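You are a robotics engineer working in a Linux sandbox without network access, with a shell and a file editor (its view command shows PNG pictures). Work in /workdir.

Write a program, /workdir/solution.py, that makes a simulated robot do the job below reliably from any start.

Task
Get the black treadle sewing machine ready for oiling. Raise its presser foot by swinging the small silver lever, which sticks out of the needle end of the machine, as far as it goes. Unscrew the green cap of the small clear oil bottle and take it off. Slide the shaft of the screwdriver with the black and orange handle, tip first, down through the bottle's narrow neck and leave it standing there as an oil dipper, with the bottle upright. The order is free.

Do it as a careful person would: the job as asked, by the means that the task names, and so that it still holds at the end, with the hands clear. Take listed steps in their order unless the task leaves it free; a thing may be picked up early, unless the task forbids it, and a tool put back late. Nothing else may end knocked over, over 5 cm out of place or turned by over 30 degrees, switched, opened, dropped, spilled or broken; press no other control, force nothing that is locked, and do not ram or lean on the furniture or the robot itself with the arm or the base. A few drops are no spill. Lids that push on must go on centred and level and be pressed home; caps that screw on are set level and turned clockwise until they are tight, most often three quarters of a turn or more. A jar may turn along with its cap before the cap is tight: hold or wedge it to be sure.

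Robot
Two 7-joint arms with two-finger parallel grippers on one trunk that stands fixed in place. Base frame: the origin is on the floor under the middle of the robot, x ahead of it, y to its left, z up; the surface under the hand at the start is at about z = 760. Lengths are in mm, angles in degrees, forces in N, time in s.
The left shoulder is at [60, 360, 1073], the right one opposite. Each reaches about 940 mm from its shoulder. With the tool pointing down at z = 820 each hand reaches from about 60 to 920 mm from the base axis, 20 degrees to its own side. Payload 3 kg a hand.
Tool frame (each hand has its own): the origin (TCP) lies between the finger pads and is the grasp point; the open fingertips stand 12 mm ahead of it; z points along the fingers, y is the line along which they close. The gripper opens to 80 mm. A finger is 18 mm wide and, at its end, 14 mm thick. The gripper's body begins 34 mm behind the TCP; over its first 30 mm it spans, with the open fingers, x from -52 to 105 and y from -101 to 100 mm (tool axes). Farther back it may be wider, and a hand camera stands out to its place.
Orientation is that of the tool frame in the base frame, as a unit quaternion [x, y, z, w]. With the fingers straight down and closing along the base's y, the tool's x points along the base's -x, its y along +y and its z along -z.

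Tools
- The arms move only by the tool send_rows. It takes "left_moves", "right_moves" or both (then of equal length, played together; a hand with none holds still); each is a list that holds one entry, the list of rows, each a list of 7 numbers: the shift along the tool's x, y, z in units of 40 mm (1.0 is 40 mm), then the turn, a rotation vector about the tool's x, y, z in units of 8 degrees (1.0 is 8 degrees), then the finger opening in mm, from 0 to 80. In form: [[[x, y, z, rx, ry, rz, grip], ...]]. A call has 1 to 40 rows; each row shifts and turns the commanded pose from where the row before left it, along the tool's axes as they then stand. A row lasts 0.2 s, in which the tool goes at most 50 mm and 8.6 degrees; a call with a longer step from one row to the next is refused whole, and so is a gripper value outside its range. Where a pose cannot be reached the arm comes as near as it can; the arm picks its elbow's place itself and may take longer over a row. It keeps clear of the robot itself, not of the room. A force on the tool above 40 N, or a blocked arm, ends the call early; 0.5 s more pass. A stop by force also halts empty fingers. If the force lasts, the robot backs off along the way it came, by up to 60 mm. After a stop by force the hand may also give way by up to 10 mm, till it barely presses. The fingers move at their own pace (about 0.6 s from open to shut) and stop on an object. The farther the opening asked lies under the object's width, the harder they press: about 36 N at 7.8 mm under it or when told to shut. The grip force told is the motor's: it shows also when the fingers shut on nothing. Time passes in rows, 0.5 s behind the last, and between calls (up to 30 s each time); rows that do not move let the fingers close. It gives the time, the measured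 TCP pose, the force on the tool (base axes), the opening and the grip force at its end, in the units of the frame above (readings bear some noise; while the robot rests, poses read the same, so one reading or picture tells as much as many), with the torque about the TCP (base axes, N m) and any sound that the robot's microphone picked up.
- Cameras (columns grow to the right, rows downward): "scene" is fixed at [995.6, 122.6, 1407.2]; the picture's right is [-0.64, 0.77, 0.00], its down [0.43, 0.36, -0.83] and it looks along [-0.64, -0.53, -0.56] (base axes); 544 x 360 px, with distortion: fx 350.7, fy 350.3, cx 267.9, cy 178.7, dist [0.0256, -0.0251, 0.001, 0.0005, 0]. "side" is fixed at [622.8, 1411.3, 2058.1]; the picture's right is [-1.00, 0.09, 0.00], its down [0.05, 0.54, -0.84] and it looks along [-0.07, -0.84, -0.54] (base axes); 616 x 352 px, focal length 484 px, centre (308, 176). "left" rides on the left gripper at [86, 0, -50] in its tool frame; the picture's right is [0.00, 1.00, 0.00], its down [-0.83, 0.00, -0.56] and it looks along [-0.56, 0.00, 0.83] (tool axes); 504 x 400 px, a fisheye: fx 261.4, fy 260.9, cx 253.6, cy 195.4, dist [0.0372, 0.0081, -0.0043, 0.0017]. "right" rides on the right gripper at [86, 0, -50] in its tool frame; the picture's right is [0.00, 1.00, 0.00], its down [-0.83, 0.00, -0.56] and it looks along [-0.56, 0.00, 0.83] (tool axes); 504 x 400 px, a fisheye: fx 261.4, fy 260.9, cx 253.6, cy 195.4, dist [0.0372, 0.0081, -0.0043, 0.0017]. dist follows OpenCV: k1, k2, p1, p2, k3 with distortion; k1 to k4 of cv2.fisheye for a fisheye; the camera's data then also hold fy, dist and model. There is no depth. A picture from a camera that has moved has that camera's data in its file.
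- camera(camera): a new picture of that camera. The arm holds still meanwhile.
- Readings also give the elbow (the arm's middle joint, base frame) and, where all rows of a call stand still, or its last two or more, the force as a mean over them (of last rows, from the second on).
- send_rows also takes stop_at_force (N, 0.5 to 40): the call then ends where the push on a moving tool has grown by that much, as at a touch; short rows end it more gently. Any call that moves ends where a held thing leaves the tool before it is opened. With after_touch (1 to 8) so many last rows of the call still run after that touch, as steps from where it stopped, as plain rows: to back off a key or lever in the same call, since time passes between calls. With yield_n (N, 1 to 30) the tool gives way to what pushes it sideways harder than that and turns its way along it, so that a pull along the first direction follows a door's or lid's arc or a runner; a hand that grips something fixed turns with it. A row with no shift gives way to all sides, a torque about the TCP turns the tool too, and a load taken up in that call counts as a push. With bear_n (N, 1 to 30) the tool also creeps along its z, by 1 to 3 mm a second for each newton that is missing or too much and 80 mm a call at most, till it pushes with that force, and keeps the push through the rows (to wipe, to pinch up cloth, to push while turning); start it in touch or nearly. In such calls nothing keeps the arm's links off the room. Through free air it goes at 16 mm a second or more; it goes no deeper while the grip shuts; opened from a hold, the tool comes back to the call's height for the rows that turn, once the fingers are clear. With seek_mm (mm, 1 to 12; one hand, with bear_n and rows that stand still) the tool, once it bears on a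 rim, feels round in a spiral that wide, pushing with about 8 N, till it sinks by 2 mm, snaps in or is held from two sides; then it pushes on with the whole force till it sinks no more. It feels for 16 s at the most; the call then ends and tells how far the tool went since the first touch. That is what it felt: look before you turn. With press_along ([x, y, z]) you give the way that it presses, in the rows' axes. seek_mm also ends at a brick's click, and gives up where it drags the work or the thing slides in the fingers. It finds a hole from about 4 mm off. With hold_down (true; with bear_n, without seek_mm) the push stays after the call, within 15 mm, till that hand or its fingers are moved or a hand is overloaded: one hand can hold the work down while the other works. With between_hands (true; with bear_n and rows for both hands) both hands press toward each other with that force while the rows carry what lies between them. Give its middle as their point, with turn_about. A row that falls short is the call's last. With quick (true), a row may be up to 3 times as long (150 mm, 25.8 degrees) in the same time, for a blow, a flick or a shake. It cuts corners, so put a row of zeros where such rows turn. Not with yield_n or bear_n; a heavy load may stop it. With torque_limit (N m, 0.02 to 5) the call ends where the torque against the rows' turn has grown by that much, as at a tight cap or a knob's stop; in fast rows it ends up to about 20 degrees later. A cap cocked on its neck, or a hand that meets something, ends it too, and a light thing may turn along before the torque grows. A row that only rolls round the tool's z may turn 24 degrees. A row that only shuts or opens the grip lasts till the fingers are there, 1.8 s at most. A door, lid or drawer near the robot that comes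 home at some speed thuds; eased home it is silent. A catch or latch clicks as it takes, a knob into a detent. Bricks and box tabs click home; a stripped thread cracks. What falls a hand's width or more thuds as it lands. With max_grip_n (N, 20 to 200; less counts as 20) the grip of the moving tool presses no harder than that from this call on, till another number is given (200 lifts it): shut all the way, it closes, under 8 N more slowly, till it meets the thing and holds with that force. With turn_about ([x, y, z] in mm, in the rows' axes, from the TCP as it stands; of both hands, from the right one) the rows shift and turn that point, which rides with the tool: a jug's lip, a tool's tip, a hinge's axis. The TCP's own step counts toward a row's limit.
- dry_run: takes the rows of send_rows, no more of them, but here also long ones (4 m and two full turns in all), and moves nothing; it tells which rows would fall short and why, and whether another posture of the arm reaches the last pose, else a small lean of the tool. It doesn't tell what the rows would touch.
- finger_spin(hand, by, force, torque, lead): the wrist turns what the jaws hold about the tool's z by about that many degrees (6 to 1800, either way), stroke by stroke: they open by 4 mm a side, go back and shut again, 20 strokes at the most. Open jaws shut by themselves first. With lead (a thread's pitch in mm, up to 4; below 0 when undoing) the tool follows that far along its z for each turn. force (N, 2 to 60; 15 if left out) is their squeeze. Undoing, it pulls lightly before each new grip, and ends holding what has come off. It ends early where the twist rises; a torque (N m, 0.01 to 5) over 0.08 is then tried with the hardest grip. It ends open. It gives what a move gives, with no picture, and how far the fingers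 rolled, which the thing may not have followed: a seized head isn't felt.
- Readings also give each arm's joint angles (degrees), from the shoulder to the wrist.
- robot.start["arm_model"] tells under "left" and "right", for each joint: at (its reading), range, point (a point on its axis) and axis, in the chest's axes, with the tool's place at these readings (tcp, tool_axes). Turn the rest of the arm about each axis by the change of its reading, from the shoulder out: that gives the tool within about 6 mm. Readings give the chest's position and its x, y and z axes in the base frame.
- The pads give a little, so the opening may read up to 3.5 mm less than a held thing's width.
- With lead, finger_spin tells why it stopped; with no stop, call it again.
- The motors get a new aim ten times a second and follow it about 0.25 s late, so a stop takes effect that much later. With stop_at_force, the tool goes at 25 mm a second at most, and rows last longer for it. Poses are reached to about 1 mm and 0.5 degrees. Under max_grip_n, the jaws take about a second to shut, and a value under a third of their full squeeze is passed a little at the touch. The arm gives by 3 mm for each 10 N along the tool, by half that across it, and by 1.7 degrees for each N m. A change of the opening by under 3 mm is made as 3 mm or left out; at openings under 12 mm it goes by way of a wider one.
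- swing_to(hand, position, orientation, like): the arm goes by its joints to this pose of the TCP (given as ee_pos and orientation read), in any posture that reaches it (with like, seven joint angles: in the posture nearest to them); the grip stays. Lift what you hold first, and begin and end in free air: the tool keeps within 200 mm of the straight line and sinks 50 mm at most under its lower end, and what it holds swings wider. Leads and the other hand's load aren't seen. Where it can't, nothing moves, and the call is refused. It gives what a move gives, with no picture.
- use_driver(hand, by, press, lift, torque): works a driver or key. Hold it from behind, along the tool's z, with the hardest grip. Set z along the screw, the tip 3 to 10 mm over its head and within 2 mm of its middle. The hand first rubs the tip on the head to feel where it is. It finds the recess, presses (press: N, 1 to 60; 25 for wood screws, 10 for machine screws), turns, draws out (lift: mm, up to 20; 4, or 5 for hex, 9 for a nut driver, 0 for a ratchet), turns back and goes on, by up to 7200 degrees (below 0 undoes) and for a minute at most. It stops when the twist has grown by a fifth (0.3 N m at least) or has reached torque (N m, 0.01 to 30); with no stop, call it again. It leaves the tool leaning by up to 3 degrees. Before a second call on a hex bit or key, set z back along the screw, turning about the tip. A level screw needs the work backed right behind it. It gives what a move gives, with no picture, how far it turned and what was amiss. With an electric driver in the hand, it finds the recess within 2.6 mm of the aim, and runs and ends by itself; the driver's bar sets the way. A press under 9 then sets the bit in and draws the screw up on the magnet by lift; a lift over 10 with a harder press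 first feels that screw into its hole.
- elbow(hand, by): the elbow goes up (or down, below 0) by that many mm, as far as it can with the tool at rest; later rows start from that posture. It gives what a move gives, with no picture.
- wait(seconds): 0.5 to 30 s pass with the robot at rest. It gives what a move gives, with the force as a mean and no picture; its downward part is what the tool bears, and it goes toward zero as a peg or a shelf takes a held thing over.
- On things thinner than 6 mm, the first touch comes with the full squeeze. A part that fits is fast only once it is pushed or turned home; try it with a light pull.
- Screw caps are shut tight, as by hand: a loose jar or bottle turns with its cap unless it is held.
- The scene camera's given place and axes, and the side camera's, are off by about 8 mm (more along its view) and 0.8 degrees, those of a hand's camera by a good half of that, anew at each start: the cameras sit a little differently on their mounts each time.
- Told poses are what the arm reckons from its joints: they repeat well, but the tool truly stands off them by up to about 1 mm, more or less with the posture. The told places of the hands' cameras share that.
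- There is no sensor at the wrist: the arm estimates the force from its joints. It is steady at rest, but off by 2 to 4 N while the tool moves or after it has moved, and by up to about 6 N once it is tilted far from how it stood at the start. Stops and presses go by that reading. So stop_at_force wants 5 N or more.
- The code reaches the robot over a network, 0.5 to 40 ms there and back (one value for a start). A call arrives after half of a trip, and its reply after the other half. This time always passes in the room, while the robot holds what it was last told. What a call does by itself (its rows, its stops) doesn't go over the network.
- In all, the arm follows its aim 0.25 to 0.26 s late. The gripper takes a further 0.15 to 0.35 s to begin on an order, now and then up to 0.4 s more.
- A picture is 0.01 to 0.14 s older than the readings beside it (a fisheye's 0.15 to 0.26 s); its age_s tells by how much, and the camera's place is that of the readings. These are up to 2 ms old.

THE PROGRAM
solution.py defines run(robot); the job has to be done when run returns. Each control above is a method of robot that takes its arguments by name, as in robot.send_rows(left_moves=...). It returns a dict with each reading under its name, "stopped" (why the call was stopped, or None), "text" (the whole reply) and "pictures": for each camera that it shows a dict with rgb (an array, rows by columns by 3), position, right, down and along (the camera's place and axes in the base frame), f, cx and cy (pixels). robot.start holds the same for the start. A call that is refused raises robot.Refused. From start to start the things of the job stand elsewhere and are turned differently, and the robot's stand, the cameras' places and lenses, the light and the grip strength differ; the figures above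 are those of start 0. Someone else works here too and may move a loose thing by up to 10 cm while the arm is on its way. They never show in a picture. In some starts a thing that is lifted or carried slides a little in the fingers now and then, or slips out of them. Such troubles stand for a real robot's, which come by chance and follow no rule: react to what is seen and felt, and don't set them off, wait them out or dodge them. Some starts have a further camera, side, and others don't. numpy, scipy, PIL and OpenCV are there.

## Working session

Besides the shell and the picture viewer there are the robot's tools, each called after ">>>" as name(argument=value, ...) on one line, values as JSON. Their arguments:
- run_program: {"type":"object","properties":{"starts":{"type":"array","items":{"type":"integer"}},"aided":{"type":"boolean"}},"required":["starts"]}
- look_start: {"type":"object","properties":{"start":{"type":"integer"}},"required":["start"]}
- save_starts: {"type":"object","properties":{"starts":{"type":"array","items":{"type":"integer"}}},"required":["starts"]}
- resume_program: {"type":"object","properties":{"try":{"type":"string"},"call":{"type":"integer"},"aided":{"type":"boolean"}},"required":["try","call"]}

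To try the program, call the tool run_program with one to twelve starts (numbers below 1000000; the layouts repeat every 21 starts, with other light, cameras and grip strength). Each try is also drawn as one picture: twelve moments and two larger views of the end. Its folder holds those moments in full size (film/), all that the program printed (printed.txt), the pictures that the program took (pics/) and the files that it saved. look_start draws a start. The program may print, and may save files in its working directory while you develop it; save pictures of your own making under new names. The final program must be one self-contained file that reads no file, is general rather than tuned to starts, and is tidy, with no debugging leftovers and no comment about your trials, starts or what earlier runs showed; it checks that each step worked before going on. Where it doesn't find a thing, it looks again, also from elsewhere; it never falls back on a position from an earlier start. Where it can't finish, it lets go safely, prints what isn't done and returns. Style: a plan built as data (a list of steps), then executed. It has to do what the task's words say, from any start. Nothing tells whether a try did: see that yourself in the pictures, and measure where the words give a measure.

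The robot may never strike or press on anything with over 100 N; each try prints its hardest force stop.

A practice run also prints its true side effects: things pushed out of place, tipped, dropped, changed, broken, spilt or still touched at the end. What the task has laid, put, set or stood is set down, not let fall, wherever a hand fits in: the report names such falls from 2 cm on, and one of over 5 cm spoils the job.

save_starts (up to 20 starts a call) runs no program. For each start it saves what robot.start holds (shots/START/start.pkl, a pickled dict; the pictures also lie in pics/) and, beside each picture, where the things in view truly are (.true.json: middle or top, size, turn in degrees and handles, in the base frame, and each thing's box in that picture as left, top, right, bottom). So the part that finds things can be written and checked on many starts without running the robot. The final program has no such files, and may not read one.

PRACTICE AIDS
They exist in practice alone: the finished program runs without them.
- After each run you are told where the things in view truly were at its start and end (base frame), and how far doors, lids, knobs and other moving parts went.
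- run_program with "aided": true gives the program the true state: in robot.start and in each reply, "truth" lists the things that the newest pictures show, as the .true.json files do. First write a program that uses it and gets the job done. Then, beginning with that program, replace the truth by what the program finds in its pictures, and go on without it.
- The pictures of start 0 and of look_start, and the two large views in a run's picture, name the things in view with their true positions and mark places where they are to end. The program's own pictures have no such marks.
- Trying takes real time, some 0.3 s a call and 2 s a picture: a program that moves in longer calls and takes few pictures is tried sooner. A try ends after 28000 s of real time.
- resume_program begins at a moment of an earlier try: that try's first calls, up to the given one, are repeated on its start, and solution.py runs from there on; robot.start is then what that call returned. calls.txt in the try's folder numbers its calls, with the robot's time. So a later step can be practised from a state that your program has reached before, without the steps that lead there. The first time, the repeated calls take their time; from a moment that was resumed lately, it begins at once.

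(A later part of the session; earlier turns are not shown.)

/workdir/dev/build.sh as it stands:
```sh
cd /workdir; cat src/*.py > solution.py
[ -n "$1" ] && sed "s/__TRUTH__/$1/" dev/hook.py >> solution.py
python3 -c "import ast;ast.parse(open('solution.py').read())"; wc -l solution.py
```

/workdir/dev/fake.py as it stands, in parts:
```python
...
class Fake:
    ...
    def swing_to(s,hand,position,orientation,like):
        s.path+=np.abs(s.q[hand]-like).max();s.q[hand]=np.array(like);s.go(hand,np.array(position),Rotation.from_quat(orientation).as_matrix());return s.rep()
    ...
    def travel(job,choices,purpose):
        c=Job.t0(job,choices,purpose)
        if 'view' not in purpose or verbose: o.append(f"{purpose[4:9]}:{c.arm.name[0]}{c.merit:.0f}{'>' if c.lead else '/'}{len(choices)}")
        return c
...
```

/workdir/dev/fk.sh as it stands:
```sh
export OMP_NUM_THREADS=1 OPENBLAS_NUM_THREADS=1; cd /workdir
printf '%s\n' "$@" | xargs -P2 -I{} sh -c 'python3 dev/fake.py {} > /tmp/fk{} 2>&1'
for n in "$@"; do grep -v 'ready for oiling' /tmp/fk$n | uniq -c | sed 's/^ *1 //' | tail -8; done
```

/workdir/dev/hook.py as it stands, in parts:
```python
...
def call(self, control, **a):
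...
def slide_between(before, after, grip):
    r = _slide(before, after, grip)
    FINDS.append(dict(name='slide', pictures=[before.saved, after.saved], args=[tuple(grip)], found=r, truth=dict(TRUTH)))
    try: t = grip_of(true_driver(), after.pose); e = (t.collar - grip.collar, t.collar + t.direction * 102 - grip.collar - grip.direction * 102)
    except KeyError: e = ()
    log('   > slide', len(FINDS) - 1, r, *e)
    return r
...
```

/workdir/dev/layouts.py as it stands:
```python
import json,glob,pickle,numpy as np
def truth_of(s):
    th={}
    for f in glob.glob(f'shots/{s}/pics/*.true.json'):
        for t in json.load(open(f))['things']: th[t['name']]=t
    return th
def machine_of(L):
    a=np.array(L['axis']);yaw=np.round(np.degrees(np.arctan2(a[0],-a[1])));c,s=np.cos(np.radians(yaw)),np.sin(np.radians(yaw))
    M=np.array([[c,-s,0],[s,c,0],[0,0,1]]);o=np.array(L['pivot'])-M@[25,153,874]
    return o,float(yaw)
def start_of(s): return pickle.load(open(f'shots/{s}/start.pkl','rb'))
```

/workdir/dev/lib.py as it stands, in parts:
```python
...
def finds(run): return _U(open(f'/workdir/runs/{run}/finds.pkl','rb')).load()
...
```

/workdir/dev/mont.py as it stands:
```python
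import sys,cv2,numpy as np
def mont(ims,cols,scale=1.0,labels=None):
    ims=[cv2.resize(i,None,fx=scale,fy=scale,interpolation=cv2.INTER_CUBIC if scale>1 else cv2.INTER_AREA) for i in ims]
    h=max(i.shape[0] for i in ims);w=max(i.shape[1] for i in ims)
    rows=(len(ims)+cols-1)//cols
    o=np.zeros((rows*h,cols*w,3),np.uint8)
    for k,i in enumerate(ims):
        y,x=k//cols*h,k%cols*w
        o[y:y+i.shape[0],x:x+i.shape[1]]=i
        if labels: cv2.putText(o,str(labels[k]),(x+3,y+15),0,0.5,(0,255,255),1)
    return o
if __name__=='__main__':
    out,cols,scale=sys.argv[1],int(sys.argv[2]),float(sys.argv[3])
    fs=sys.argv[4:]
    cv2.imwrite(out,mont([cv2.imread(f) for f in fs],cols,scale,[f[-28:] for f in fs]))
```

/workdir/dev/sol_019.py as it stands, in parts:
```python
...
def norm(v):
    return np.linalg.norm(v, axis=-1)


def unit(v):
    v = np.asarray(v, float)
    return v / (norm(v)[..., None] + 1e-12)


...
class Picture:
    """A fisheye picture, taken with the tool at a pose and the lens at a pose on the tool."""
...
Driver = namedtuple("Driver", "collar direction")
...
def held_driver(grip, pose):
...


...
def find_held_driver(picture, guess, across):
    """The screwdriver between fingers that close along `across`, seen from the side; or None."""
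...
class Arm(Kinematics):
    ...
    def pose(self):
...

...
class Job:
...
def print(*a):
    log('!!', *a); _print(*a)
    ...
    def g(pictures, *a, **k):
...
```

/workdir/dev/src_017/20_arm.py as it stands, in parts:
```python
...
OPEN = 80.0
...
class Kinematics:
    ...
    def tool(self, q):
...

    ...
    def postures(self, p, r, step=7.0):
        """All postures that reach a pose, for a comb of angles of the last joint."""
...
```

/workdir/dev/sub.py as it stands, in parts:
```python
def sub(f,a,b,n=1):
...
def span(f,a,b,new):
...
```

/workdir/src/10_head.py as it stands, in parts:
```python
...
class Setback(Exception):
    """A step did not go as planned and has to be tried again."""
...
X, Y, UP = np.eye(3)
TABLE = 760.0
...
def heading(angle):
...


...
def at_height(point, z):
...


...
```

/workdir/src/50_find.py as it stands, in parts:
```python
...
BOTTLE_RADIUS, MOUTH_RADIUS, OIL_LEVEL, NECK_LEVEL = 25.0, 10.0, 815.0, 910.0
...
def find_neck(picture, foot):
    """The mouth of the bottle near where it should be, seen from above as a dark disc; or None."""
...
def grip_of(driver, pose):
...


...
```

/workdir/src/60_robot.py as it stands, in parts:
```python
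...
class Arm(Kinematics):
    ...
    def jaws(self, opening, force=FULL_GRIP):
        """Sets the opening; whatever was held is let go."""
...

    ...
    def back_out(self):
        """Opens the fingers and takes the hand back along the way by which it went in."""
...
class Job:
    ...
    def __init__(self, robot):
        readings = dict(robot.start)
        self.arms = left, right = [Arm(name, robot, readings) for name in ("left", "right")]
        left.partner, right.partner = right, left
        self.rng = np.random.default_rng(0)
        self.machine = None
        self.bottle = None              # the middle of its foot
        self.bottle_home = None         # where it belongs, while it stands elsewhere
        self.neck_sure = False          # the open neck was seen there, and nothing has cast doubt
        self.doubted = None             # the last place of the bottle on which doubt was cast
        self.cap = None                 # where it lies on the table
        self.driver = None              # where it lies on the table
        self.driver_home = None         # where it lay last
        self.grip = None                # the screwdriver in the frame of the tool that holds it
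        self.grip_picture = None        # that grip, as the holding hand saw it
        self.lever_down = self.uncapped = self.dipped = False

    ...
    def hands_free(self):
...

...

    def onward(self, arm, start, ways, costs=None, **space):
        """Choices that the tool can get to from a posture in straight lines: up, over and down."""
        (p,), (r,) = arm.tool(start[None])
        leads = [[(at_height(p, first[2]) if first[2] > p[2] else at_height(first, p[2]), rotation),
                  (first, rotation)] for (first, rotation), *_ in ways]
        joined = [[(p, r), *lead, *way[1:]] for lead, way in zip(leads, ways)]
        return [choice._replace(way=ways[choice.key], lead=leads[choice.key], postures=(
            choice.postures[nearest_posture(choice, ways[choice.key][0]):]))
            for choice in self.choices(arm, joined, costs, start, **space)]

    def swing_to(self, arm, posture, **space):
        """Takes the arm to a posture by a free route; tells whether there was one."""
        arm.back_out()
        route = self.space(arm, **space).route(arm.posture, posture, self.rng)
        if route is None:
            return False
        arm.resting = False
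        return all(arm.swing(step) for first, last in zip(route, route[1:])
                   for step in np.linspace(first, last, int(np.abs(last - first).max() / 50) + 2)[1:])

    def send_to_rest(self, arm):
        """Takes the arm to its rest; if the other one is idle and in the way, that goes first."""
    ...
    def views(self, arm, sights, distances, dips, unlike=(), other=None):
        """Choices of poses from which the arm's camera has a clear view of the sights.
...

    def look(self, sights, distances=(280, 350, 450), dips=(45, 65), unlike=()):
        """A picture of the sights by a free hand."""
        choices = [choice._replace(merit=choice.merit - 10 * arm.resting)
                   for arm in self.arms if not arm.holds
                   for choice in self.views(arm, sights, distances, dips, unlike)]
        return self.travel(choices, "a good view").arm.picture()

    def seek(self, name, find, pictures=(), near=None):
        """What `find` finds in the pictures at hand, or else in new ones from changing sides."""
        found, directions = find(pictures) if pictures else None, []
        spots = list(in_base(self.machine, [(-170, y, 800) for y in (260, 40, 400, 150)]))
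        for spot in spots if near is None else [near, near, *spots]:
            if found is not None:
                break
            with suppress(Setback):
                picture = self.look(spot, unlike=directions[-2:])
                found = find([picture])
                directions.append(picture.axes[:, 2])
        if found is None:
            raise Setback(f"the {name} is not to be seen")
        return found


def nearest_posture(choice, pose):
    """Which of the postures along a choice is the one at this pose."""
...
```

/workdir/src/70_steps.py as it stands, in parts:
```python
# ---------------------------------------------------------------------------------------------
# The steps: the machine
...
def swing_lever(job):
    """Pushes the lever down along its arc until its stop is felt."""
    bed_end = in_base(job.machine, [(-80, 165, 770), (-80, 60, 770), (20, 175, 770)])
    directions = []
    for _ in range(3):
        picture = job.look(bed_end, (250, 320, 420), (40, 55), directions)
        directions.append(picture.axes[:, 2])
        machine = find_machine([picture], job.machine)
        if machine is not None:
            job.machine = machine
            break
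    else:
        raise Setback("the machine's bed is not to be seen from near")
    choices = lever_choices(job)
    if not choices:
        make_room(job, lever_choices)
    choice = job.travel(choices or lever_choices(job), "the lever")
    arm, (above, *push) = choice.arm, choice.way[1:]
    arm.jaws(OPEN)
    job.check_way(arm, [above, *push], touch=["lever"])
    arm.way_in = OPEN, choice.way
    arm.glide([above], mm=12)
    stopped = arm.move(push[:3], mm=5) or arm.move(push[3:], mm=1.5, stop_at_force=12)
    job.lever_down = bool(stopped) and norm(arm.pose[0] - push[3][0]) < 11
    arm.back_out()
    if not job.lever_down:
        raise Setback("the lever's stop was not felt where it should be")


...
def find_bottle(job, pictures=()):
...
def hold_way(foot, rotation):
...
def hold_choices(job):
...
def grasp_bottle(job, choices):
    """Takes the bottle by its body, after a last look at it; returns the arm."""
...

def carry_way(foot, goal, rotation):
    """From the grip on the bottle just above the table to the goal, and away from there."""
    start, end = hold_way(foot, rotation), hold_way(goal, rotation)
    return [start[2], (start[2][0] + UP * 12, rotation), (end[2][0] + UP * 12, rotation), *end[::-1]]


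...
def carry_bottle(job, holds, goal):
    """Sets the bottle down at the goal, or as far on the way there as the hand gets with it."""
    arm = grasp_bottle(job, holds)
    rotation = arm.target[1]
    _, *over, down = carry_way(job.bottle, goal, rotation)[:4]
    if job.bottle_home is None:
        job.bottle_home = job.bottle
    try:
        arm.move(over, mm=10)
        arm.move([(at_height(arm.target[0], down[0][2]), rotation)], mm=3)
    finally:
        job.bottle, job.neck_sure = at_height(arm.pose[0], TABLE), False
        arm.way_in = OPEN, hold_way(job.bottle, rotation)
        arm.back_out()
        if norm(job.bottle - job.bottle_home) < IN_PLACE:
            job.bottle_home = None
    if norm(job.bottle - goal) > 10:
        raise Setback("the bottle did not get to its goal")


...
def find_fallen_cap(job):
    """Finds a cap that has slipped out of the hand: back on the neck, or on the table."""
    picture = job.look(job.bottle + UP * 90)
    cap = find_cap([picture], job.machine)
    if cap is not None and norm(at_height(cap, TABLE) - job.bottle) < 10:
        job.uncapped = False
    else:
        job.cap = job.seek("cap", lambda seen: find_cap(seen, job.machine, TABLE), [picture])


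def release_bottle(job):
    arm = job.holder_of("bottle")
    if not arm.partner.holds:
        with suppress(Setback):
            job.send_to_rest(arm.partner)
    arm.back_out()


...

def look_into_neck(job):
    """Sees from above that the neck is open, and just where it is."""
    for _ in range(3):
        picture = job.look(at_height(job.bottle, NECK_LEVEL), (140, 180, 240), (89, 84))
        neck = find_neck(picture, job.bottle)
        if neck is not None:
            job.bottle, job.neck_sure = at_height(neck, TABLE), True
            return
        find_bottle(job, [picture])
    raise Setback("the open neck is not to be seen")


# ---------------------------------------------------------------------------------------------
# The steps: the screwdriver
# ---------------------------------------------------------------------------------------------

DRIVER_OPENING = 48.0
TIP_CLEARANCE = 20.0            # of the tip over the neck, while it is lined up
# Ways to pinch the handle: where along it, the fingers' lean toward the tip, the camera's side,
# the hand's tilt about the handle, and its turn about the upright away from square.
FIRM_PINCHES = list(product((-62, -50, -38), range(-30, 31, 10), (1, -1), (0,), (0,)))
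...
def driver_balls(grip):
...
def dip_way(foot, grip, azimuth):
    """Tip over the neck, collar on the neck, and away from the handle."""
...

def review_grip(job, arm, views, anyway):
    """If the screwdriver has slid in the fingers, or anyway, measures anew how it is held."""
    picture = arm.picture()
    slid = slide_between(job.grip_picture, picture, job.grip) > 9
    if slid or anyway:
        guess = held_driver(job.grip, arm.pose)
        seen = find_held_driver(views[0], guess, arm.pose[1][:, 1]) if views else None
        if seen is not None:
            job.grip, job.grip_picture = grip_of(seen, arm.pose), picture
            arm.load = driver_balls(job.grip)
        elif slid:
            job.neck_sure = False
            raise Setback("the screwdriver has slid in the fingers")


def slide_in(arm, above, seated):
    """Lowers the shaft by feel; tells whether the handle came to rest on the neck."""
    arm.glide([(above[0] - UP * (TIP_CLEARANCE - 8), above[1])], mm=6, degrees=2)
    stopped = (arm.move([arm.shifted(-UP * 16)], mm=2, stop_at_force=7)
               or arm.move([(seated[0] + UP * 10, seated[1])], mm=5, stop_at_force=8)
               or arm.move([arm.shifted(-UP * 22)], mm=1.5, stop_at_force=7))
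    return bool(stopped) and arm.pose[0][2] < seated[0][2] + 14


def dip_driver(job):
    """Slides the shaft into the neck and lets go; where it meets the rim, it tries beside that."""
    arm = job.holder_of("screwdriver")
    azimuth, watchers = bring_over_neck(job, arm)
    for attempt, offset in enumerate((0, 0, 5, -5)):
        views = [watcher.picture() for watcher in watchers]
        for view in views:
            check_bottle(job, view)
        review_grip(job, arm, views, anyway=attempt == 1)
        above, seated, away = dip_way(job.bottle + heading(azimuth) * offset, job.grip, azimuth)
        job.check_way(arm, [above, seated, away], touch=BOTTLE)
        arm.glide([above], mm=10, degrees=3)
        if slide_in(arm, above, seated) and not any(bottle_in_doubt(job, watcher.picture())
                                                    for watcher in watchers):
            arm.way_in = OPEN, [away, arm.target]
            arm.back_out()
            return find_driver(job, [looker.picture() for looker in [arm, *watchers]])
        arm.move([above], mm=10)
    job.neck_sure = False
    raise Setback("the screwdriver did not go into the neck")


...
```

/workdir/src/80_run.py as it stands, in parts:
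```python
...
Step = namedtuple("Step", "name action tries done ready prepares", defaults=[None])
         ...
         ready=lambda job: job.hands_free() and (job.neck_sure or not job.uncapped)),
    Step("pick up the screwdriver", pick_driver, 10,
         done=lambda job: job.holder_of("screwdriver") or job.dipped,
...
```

```bash
cd /workdir && cat dev/sub.py; sed -n 1,80p dev/lib.py; cat > dev/t50.py <<'E'
from lib import *
import glob
for d in sorted(glob.glob('runs/01[79]*')):
    try: F=pickle.load(open(d+'/finds.pkl','rb'))
    except Exception: continue
    for k,f in enumerate(F):
        if f['name']!='slide': continue
        w=next((g for g in F[k-1:k] if g['name'] in('find_open_bottle','find_oil')),None)
        if w is None: print(d,'no watcher'); continue
        grip=Driver(*f['args'][0]); pose=f['pictures'][1]['pose']; guess=held_driver(grip,pose)
        s=w['pictures'][0]; pic=Picture(s['data'],s['pose'],s['lens'])
        seen=find_held_driver(pic,guess,pose[1][:,1])
        D=f['truth']['D']; c=np.array(D['centre'],float); h=np.array(D['handles'][0],float)
        # the true axis passes through the handle point; the centre lies 3.9 off the axis
        tips=[]
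        for sgn in (1,-1):
            cc=c+sgn*pose[1][:,2]*3.9; tips.append(cc+unit(cc-h)*102)
        tip=lambda x:x.collar+x.direction*102
        print(d[5:],'slide',f['found'],'seen-guess',None if seen is None else (tip(seen)-tip(guess))@pose[1],'true-guess',(tips[0]-tip(guess))@pose[1],(tips[1]-tip(guess))@pose[1],'view',round(float(norm(pic.eye-guess.collar))),round(float(abs(unit(pic.eye-guess.collar)@pose[1][:,2])),2))
E
cp dev/sol_019.py solution.py; python3 dev/t50.py
```

```text
def sub(f,a,b,n=1):
    s=open(f).read(); assert a in s,(f,a); open(f,'w').write(s.replace(a,b,n))
def span(f,a,b,new):
    s=open(f).read(); i=s.index(a); j=s.index(b,i+1) if b else len(s); open(f,'w').write(s[:i]+new+s[j:])
H='src/10_head.py';A='src/20_arm.py';L='src/30_plan.py';C='src/40_camera.py';F='src/50_find.py';R='src/60_robot.py';S='src/70_steps.py';P='src/80_run.py'
import sys,glob,time,os,pickle,json
sys.path.insert(0,'/workdir/dev')
from layouts import *
from mont import mont
for f in sorted(glob.glob('/workdir/src/*.py')): exec(compile(open(f).read(),f,'exec'))
np.set_printoptions(precision=1,suppress=True,linewidth=170)
def pose_in(st,h): return np.array(st[h+'_ee_pos']),Rotation.from_quat(st[h+'_orientation']).as_matrix()
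def show(im): return np.clip(im,0,255).astype(np.uint8)[...,::-1].copy()
def start_pics(s):
    L=pickle.load(open('/workdir/dev/lens.pkl','rb'));st=start_of(s)
    return [Picture(st['pictures'][h],pose_in(st,h),L[s,h]) for h in ('left','right')]
def wrap(a): return (a+180)%360-180
def old_pic(f,lens=None):
    c=json.load(open(f[:-4]+'.json'));c['rgb']=cv2.imread(f)[...,::-1].copy()
    A=np.column_stack([c['right'],c['down'],c['along']]);R=A@(LENS[1]@turn(UP,90)).T;R=Rotation.from_matrix(R).as_matrix();pose=(np.array(c['position'])-R@LENS[0],R)
    if lens is None: lens=find_lens([Picture(c,pose,LENS)],80.2)
    P=Picture(c,pose,lens);P.rgb=c['rgb'];P.lens=lens;return P
def flat(P,m,o,ex,ey,nx,ny,S=3,step=20):
    g=np.stack(np.meshgrid(np.arange(0,nx,1/S),np.arange(0,ny,1/S)),-1);pts=np.array(o,float)+g[...,:1]*np.array(ex)+g[...,1:]*np.array(ey)
    im=show(cv2.remap(P.rgb,P.pixels(in_base(m,pts)).astype(np.float32),None,cv2.INTER_CUBIC)*1.25)
    for ax,(e,n) in enumerate(((ex,nx),(ey,ny))):
        k=np.abs(e).argmax()
        for t in range(n):
            v=o[k]+t*e[k]
            if v%step==0:
                a,b=((t*S,0),(t*S,ny*S)) if ax==0 else ((0,t*S),(nx*S,t*S));ov=im.copy();cv2.line(ov,a,b,(0,255,0));im=cv2.addWeighted(im,.7,ov,.3,0);cv2.putText(im,str(int(v)),(a[0]+1,a[1]+10),0,.35,(0,255,255))
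    return im

def lerr(l): return np.append(l[0]-LENS[0],twist(LENS[1],l[1])[2]) if l else None
class _U(pickle.Unpickler):
    def find_class(s,m,n):
        return globals()[n] if n in ('Driver','Machine') else super().find_class(m,n)
def finds(run): return _U(open(f'/workdir/runs/{run}/finds.pkl','rb')).load()
def pic_of(s):
    P=Picture(s['data'],s['pose'],s['lens']);P.rgb=s['data']['rgb'];P.truth=s['truth'];P.call=s['call'];return P
def strip(P,d,S=4,draw=True):
    """picture resampled in the plane of the axis that faces the camera"""
    across=unit(np.cross(d.direction,P.eye-d.collar))
    g=np.stack(np.meshgrid(np.arange(-115,115,1/S),np.arange(-26,26,1/S)),-1);pts=d.collar+g[...,:1]*d.direction+g[...,1:]*across
    im=show(cv2.remap(P.rgb,P.pixels(pts).astype(np.float32),None,cv2.INTER_CUBIC)*1.2)
    if draw:
        for a in range(-110,111,10): cv2.line(im,((a+115)*S,0),((a+115)*S,10 if a%50 else 22),(0,255,0))
        for b in range(-20,21,5): cv2.line(im,(0,(b+26)*S),(10 if b else 25,(b+26)*S),(0,255,0))
        for z,r in list(zip(*HANDLE_ORANGE))+list(zip(*HANDLE_BLACK))+[(z,SHAFT_RADIUS) for z in (10,50,90,SHAFT)]:
            for sg in (-1,1): cv2.circle(im,(int((z+115)*S),int((26+sg*r)*S)),1,(255,255,0),-1)
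    return im
def tdriver(T,z=0):
    D=T['D'];c=np.array(D['centre'],float);h=np.array(D['handles'][0],float)
    if c[2]<800: return Driver(at_height(c,DRIVER_LEVEL),unit(at_height(unit(c-h),0)-UP*DRIVER_SLOPE))
    c=c+z*3.9;return Driver(c,unit(c-h))
def tmachine(T):
    L=T['L'];a=L['axis'];yaw=float(np.round(np.degrees(np.arctan2(a[0],-a[1]))))
    return Machine(at_height(np.array(L['pivot'])-turn(UP,yaw)@[25,153,874],0),yaw)
def merr(r,t): return None if r is None else np.append(((in_base(r,[25,153,0])-in_base(t,[25,153,0]))@turn(UP,t.yaw))[:2],r.yaw-t.yaw)
def all_finds(name,pat='0[1-9][0-9]_start*'):
    for d in sorted(glob.glob('/workdir/runs/'+pat)):
        if int(os.path.basename(d)[:3])<16 or not os.path.exists(d+'/finds.pkl'): continue
        for k,f in enumerate(finds(os.path.basename(d))):
            if f['name']==name: yield os.path.basename(d),k,f
def dataset(starts=True):
    """(label, picture, truth dict, tool z of holder or 0)"""
    out=[]
    for x in _U(open('/workdir/dev/set.pkl','rb')).load():
        P=pic_of(x['s']);out.append((f"{x['run'][4:]}:{x['k']}:{x['name'][5:9]}",P,x['s']['truth']))
    if starts:
        SH={'hair oil bottle':'B','hair oil cap':'C','cross screwdriver':'D','treadle machine foot lever':'L'}
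        for s in range(40):
            T={SH.get(k,k):v for k,v in truth_of(s).items()};st=start_of(s)
            for h,P in zip(('left','right'),start_pics(s)):
                P.rgb=st['pictures'][h]['rgb'];out.append((f'S{s}{h[0]}',P,T))
    return out
def tip_of(d): return d.collar+d.direction*SHAFT
017_start10 slide 2.0 seen-guess [ 0.9 -0.  -2.7] true-guess [ 2.2  4.6 -2.7] [  6.8   4.5 -22.7] view 251 0.1
017_start11 slide 0.0 seen-guess [ 2.4 -0.  -3.4] true-guess [  3.2 -11.1   9.1] [  2.1 -11.1 -12.7] view 239 0.1
017_start14 slide 4.5 seen-guess [-5.   0.   2.8] true-guess [-2.   1.9  2.8] [  2.6   2.  -17.1] view 246 0.61
017_start16 slide 3.5 seen-guess [-5.4  0.  -1.4] true-guess [-2.   0.3 -0.1] [ -4.1   0.3 -21.5] view 272 0.34
017_start17 slide 4.0 seen-guess [ 3.3  0.  -1.8] true-guess [ 2.7  0.4 -1.4] [  2.7   0.4 -23.3] view 248 0.35
017_start18 slide 1.0 seen-guess [-1.2 -0.  -4.2] true-guess [ 0.6  3.1 -2.2] [  5.1   3.1 -22.5] view 279 0.13
017_start20 slide 2.0 seen-guess [-0.7  0.   4.1] true-guess [-2.3 11.3  7.4] [  1.   11.6 -13.7] view 249 0.34
017_start9 slide 2.0 seen-guess [-3.3 -0.   8.4] true-guess [ 0.1  3.7 -3.2] [ -0.1   3.7 -25.2] view 263 0.14
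019_start0 slide 1.5 seen-guess [ 3. -0.  0.] true-guess [ 1.   4.2 -2.6] [  1.3   4.2 -24.5] view 272 0.52
019_start12 slide 2.5 seen-guess [-2.5 -0.  -1.9] true-guess [-2.3 -2.7 -2.1] [ -4.7  -2.6 -23.6] view 271 0.37
019_start13 slide 10.0 seen-guess [ 2.6  0.  -1.6] true-guess [ 2.1  0.4 -1.4] [  6.6   0.4 -21.5] view 269 0.33
019_start15 slide 0.5 seen-guess [0.8 0.  1.7] true-guess [ 2.2 -2.6 20.6] [ 0.3 -2.7 -0.8] view 246 0.25
019_start19 slide 3.5 seen-guess [ 1.5 -0.  -3.4] true-guess [ 1.   3.  -0.8] [ -1.4   3.1 -22.3] view 251 0.26
019_start2 slide 6.5 seen-guess [-0.4  0.  -1.6] true-guess [-0.6 -0.7 -1.8] [ -0.5  -0.7 -23.7] view 242 0.08
019_start20 slide 11.5 seen-guess [-0.6  0.  -7. ] true-guess [-1.   2.5 -9.4] [ -1.7   2.5 -31.2] view 248 0.43
019_start3 slide 3.5 seen-guess [ 1.2  0.  -2.1] true-guess [3.9 9.7 0.1] [  3.7   9.8 -21.9] view 245 0.09
019_start6 slide 7.0 seen-guess [ 0.  -0.   0.4] true-guess [2.  3.3 0.2] [  2.    3.3 -21.5] view 267 0.3
019_start8 slide 4.0 seen-guess [ 1.  -0.   2.1] true-guess [ 0.7  0.5 -0.2] [  0.6   0.5 -21.9] view 271 0.23
```

```bash
cd /workdir && python3 - <<'E'
exec(open('dev/sub.py').read())
span(R,'    def onward(self','    def swing_to(self','''    def onward(self, arm, start, ways, costs=None, **space):
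        """Choices that the tool can get to from a posture in straight lines: up, over and down."""
        (p,), (r,) = arm.tool(start[None])
        leads = [[(at_height(p, first[2]) if first[2] > p[2] else at_height(first, p[2]), rotation),
                  (first, rotation)] for (first, rotation), *_ in ways]
        untouching = [choice.key for choice in self.choices(
            arm, [[(p, r), *lead] for lead in leads], start=start, **dict(space, touch=()))]
        joined = [[(p, r), *lead, *way[1:]] for lead, way in zip(leads, ways)]
        return [choice._replace(way=ways[choice.key], lead=leads[choice.key], postures=(
            choice.postures[nearest_posture(choice, ways[choice.key][0]):]))
            for choice in self.choices(arm, joined, costs, start, **space)
            if choice.key in untouching]

''')
span(R,'    def look(self','    def seek(self','''    def viewer(self, sights, distances=(280, 350, 450), dips=(45, 65), unlike=()):
        """Takes a free hand to where it sees the sights, and returns its arm."""
        choices = [choice._replace(merit=choice.merit - 10 * arm.resting)
                   for arm in self.arms if not arm.holds
                   for choice in self.views(arm, sights, distances, dips, unlike)]
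        return self.travel(choices, "a good view").arm

''')
sub(R,'picture = self.look(spot, unlike=directions[-2:])','picture = self.viewer(spot, unlike=directions[-2:]).picture()')
sub(R,'''        self.doubted = None ''','''        self.rocking = False            # the neck was seen to move to and fro
        self.doubted = None ''')
sub(S,'picture = job.look(bed_end, (250, 320, 420), (40, 55), directions)','picture = job.viewer(bed_end, (250, 320, 420), (40, 55), directions).picture()')
sub(S,'picture = job.look(job.bottle + UP * 90)','picture = job.viewer(job.bottle + UP * 90).picture()')
span(S,'def look_into_neck','# -------','''def look_into_neck(job):
    """Sees from above that the neck is open, just where it is, and whether it stands still."""
    for _ in range(3):
        arm = job.viewer(at_height(job.bottle, NECK_LEVEL), (140, 180, 240), (89, 84))
        pictures = [arm.picture() for _ in range(3)]
        necks = [neck for picture in pictures if (neck := find_neck(picture, job.bottle)) is not None]
        if len(necks) > 1:
            job.bottle, job.neck_sure = at_height(np.mean(necks, axis=0), TABLE), True
            job.rocking = np.ptp(necks, axis=0).max() > 2
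            return
        find_bottle(job, pictures[-1:])
    raise Setback("the open neck is not to be seen")


def steady_bottle(job):
    ease_off(grasp_bottle(job, hold_choices(job)))
    job.rocking = job.neck_sure = False


''')
sub(S,'''def carry_way(foot''','''def ease_off(arm):
    """Lets go of the bottle; fingers that stay close to it for a while keep it from rocking."""
    arm.jaws(2 * BOTTLE_RADIUS + 4)
    arm.call("wait", seconds=1.5)
    arm.back_out()


def carry_way(foot''')
sub(S,'''        arm.way_in = OPEN, hold_way(job.bottle, rotation)
        arm.back_out()
''','''        arm.way_in = OPEN, hold_way(job.bottle, rotation)
        ease_off(arm)
''')
sub(S,'''            job.send_to_rest(arm.partner)
    arm.back_out()
''','''            job.send_to_rest(arm.partner)
    ease_off(arm)
''')
span(S,'def review_grip','def slide_in','''def review_grip(job, arm, views, trust):
    """Weighs what the other hand sees of the grip against what is known, unless that has slid."""
    picture, known = arm.picture(), held_driver(job.grip, arm.pose)
    slid = slide_between(job.grip_picture, picture, job.grip) > 9
    seen = find_held_driver(views[0], known, arm.pose[1][:, 1]) if views else None
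    if seen is not None:
        collar, direction = np.add(known, np.subtract(seen, known) * (1 if slid else trust))
        job.grip, job.grip_picture = grip_of(Driver(collar, unit(direction)), arm.pose), picture
        arm.load = driver_balls(job.grip)
    elif slid:
        job.neck_sure = False
        raise Setback("the screwdriver has slid in the fingers")


''')
sub(S,'''    """Slides the shaft into the neck and lets go; where it meets the rim, it tries beside that."""''','''    """Slides the shaft into the neck and lets go; if it meets the rim, it goes by sight alone."""''')
sub(S,'for attempt, offset in enumerate((0, 0, 5, -5)):','for trust in (0.5, 1.0):')
sub(S,'review_grip(job, arm, views, anyway=attempt == 1)','review_grip(job, arm, views, trust)')
sub(S,'dip_way(job.bottle + heading(azimuth) * offset, job.grip, azimuth)','dip_way(job.bottle, job.grip, azimuth)')
sub(P,'''    Step("pick up the screwdriver"''','''    Step("steady the bottle", steady_bottle, 3,
         done=lambda job: not job.rocking or job.dipped,
         ready=lambda job: job.hands_free()),
    Step("pick up the screwdriver"''')
E
grep -n "\.look(" src/*.py dev/hook.py dev/fake.py; sh dev/build.sh False; timeout 570 sh dev/fk.sh $(seq 0 20)
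```

```text
1905 solution.py
0 lever:r73/289 bottl:l68/12 cap:r46/4 ace f:r75>121 screw:r89/10 bottl:r105>4 W d253,a75,p15 calls 121 pics 16 deg 1366 t 17
1 lever:l56/18 bottl:r70/15 cap:l61/8 ace f:l67>18 screw:l63/1 bottl:l110>3 W d259,a85,p0 calls 114 pics 16 deg 1106 t 14
2 lever:l64/272 bottl:l79/16 cap:r61/8 ace f:r52>8 screw:r89/17 bottl:r117>4 W d259,a85,p0 calls 109 pics 16 deg 1044 t 17
3 bottl:r47/27 lever:r42/27 bottl:l78/34 cap:r60/8 ace f:r88>23 screw:l95/19 bottl:l115>4 W d253,a85,p15 calls 136 pics 18 deg 1318 t 26
4 lever:r65/476 bottl:l61/8 cap:r46/4 ace f:r51>26 screw:l84/18 bottl:l110>4 W d248,a180,p31 calls 115 pics 16 deg 1282 t 17
5 lever:l63/339 bottl:r82/24 cap:l58/12 ace f:l90>178 screw:r93/20 bottl:r121>8 W d253,a105,p15 calls 105 pics 16 deg 1042 t 28
6 lever:r67/449 bottl:r57/13 bottl:l75/13 cap:r55/4 ace f:r67>48 bottl:r51/12 screw:r86/10 bottl:r102>3 W d259,a70,p0 calls 155 pics 23 deg 1514 t 31
7 lever:r66/798 bottl:l64/6 cap:r48/2 ace f:r44/3 screw:l95/20 bottl:l115>3 W d259,a70,p0 calls 109 pics 16 deg 1235 t 21
8 lever:r67/676 bottl:l81/15 cap:r60/8 ace f:r67>80 screw:r94/18 bottl:r114>5 W d259,a75,p0 calls 115 pics 16 deg 1281 t 18
9 lever:l64/305 bottl:r83/20 cap:l59/8 ace f:l88>129 screw:l38/1 bottl:l88/6 W d259,a95,p0 calls 113 pics 16 deg 1289 t 17
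10 lever:r51/46 bottl:l75/13 cap:r61/8 ace f:r74>23 screw:l91/16 bottl:l111>3 W d253,a85,p15 calls 113 pics 16 deg 1084 t 12
11 lever:l62/801 bottl:r56/11 bottl:l76/9 cap:r61/8 ace f:r74>44 bottl:r55/9 screw:r93/20 bottl:r116>6 W d259,a75,p0 calls 159 pics 23 deg 1733 t 23
12 lever:r65/351 bottl:l71/14 cap:r51/4 ace f:r79>144 screw:r31/3 bottl:r57>2 W d259,a70,p0 calls 125 pics 16 deg 1613 t 11
13 lever:r32/13 bottl:r87/46 cap:l57/8 ace f:l97>45 screw:l22/5 screw:l49/6 bottl:l102>4 W d259,a70,p0 calls 124 pics 18 deg 1125 t 46
14 lever:r64/809 bottl:l73/10 cap:r52/2 ace f:r84>64 screw:r88/20 bottl:r110>3 W d259,a75,p0 calls 118 pics 16 deg 1355 t 18
15 lever:r65/604 bottl:r69/15 cap:l44/1 ace f:l87>160 screw:l94/10 bottl:l119>4 W d253,a90,p15 calls 102 pics 16 deg 726 t 18
16 lever:r63/448 bottl:l83/18 cap:r62/8 ace f:r61>25 screw:l45/4 bottl:l85/6 W d259,a70,p0 calls 113 pics 16 deg 1270 t 16
17 lever:l70/146 bottl:r75/12 cap:l62/4 ace f:l91>152 screw:l85/10 bottl:l114>5 W d253,a95,p15 calls 102 pics 16 deg 905 t 14
18 lever:r64/597 bottl:l61/5 cap:r54/2 ace f:r50>10 screw:l90/20 bottl:l111>3 W d259,a75,p0 calls 108 pics 16 deg 1062 t 16
19 lever:r58/118 bottl:r63/6 cap:l48/4 ace f:l89>36 screw:l91/20 bottl:l117>6 W d253,a80,p15 calls 110 pics 16 deg 1101 t 16
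20 lever:l70/337 bottl:r92/38 cap:l62/8 ace f:l78>113 screw:l92/9 bottl:l117>3 W d253,a110,p15 calls 104 pics 16 deg 883 t 20
```

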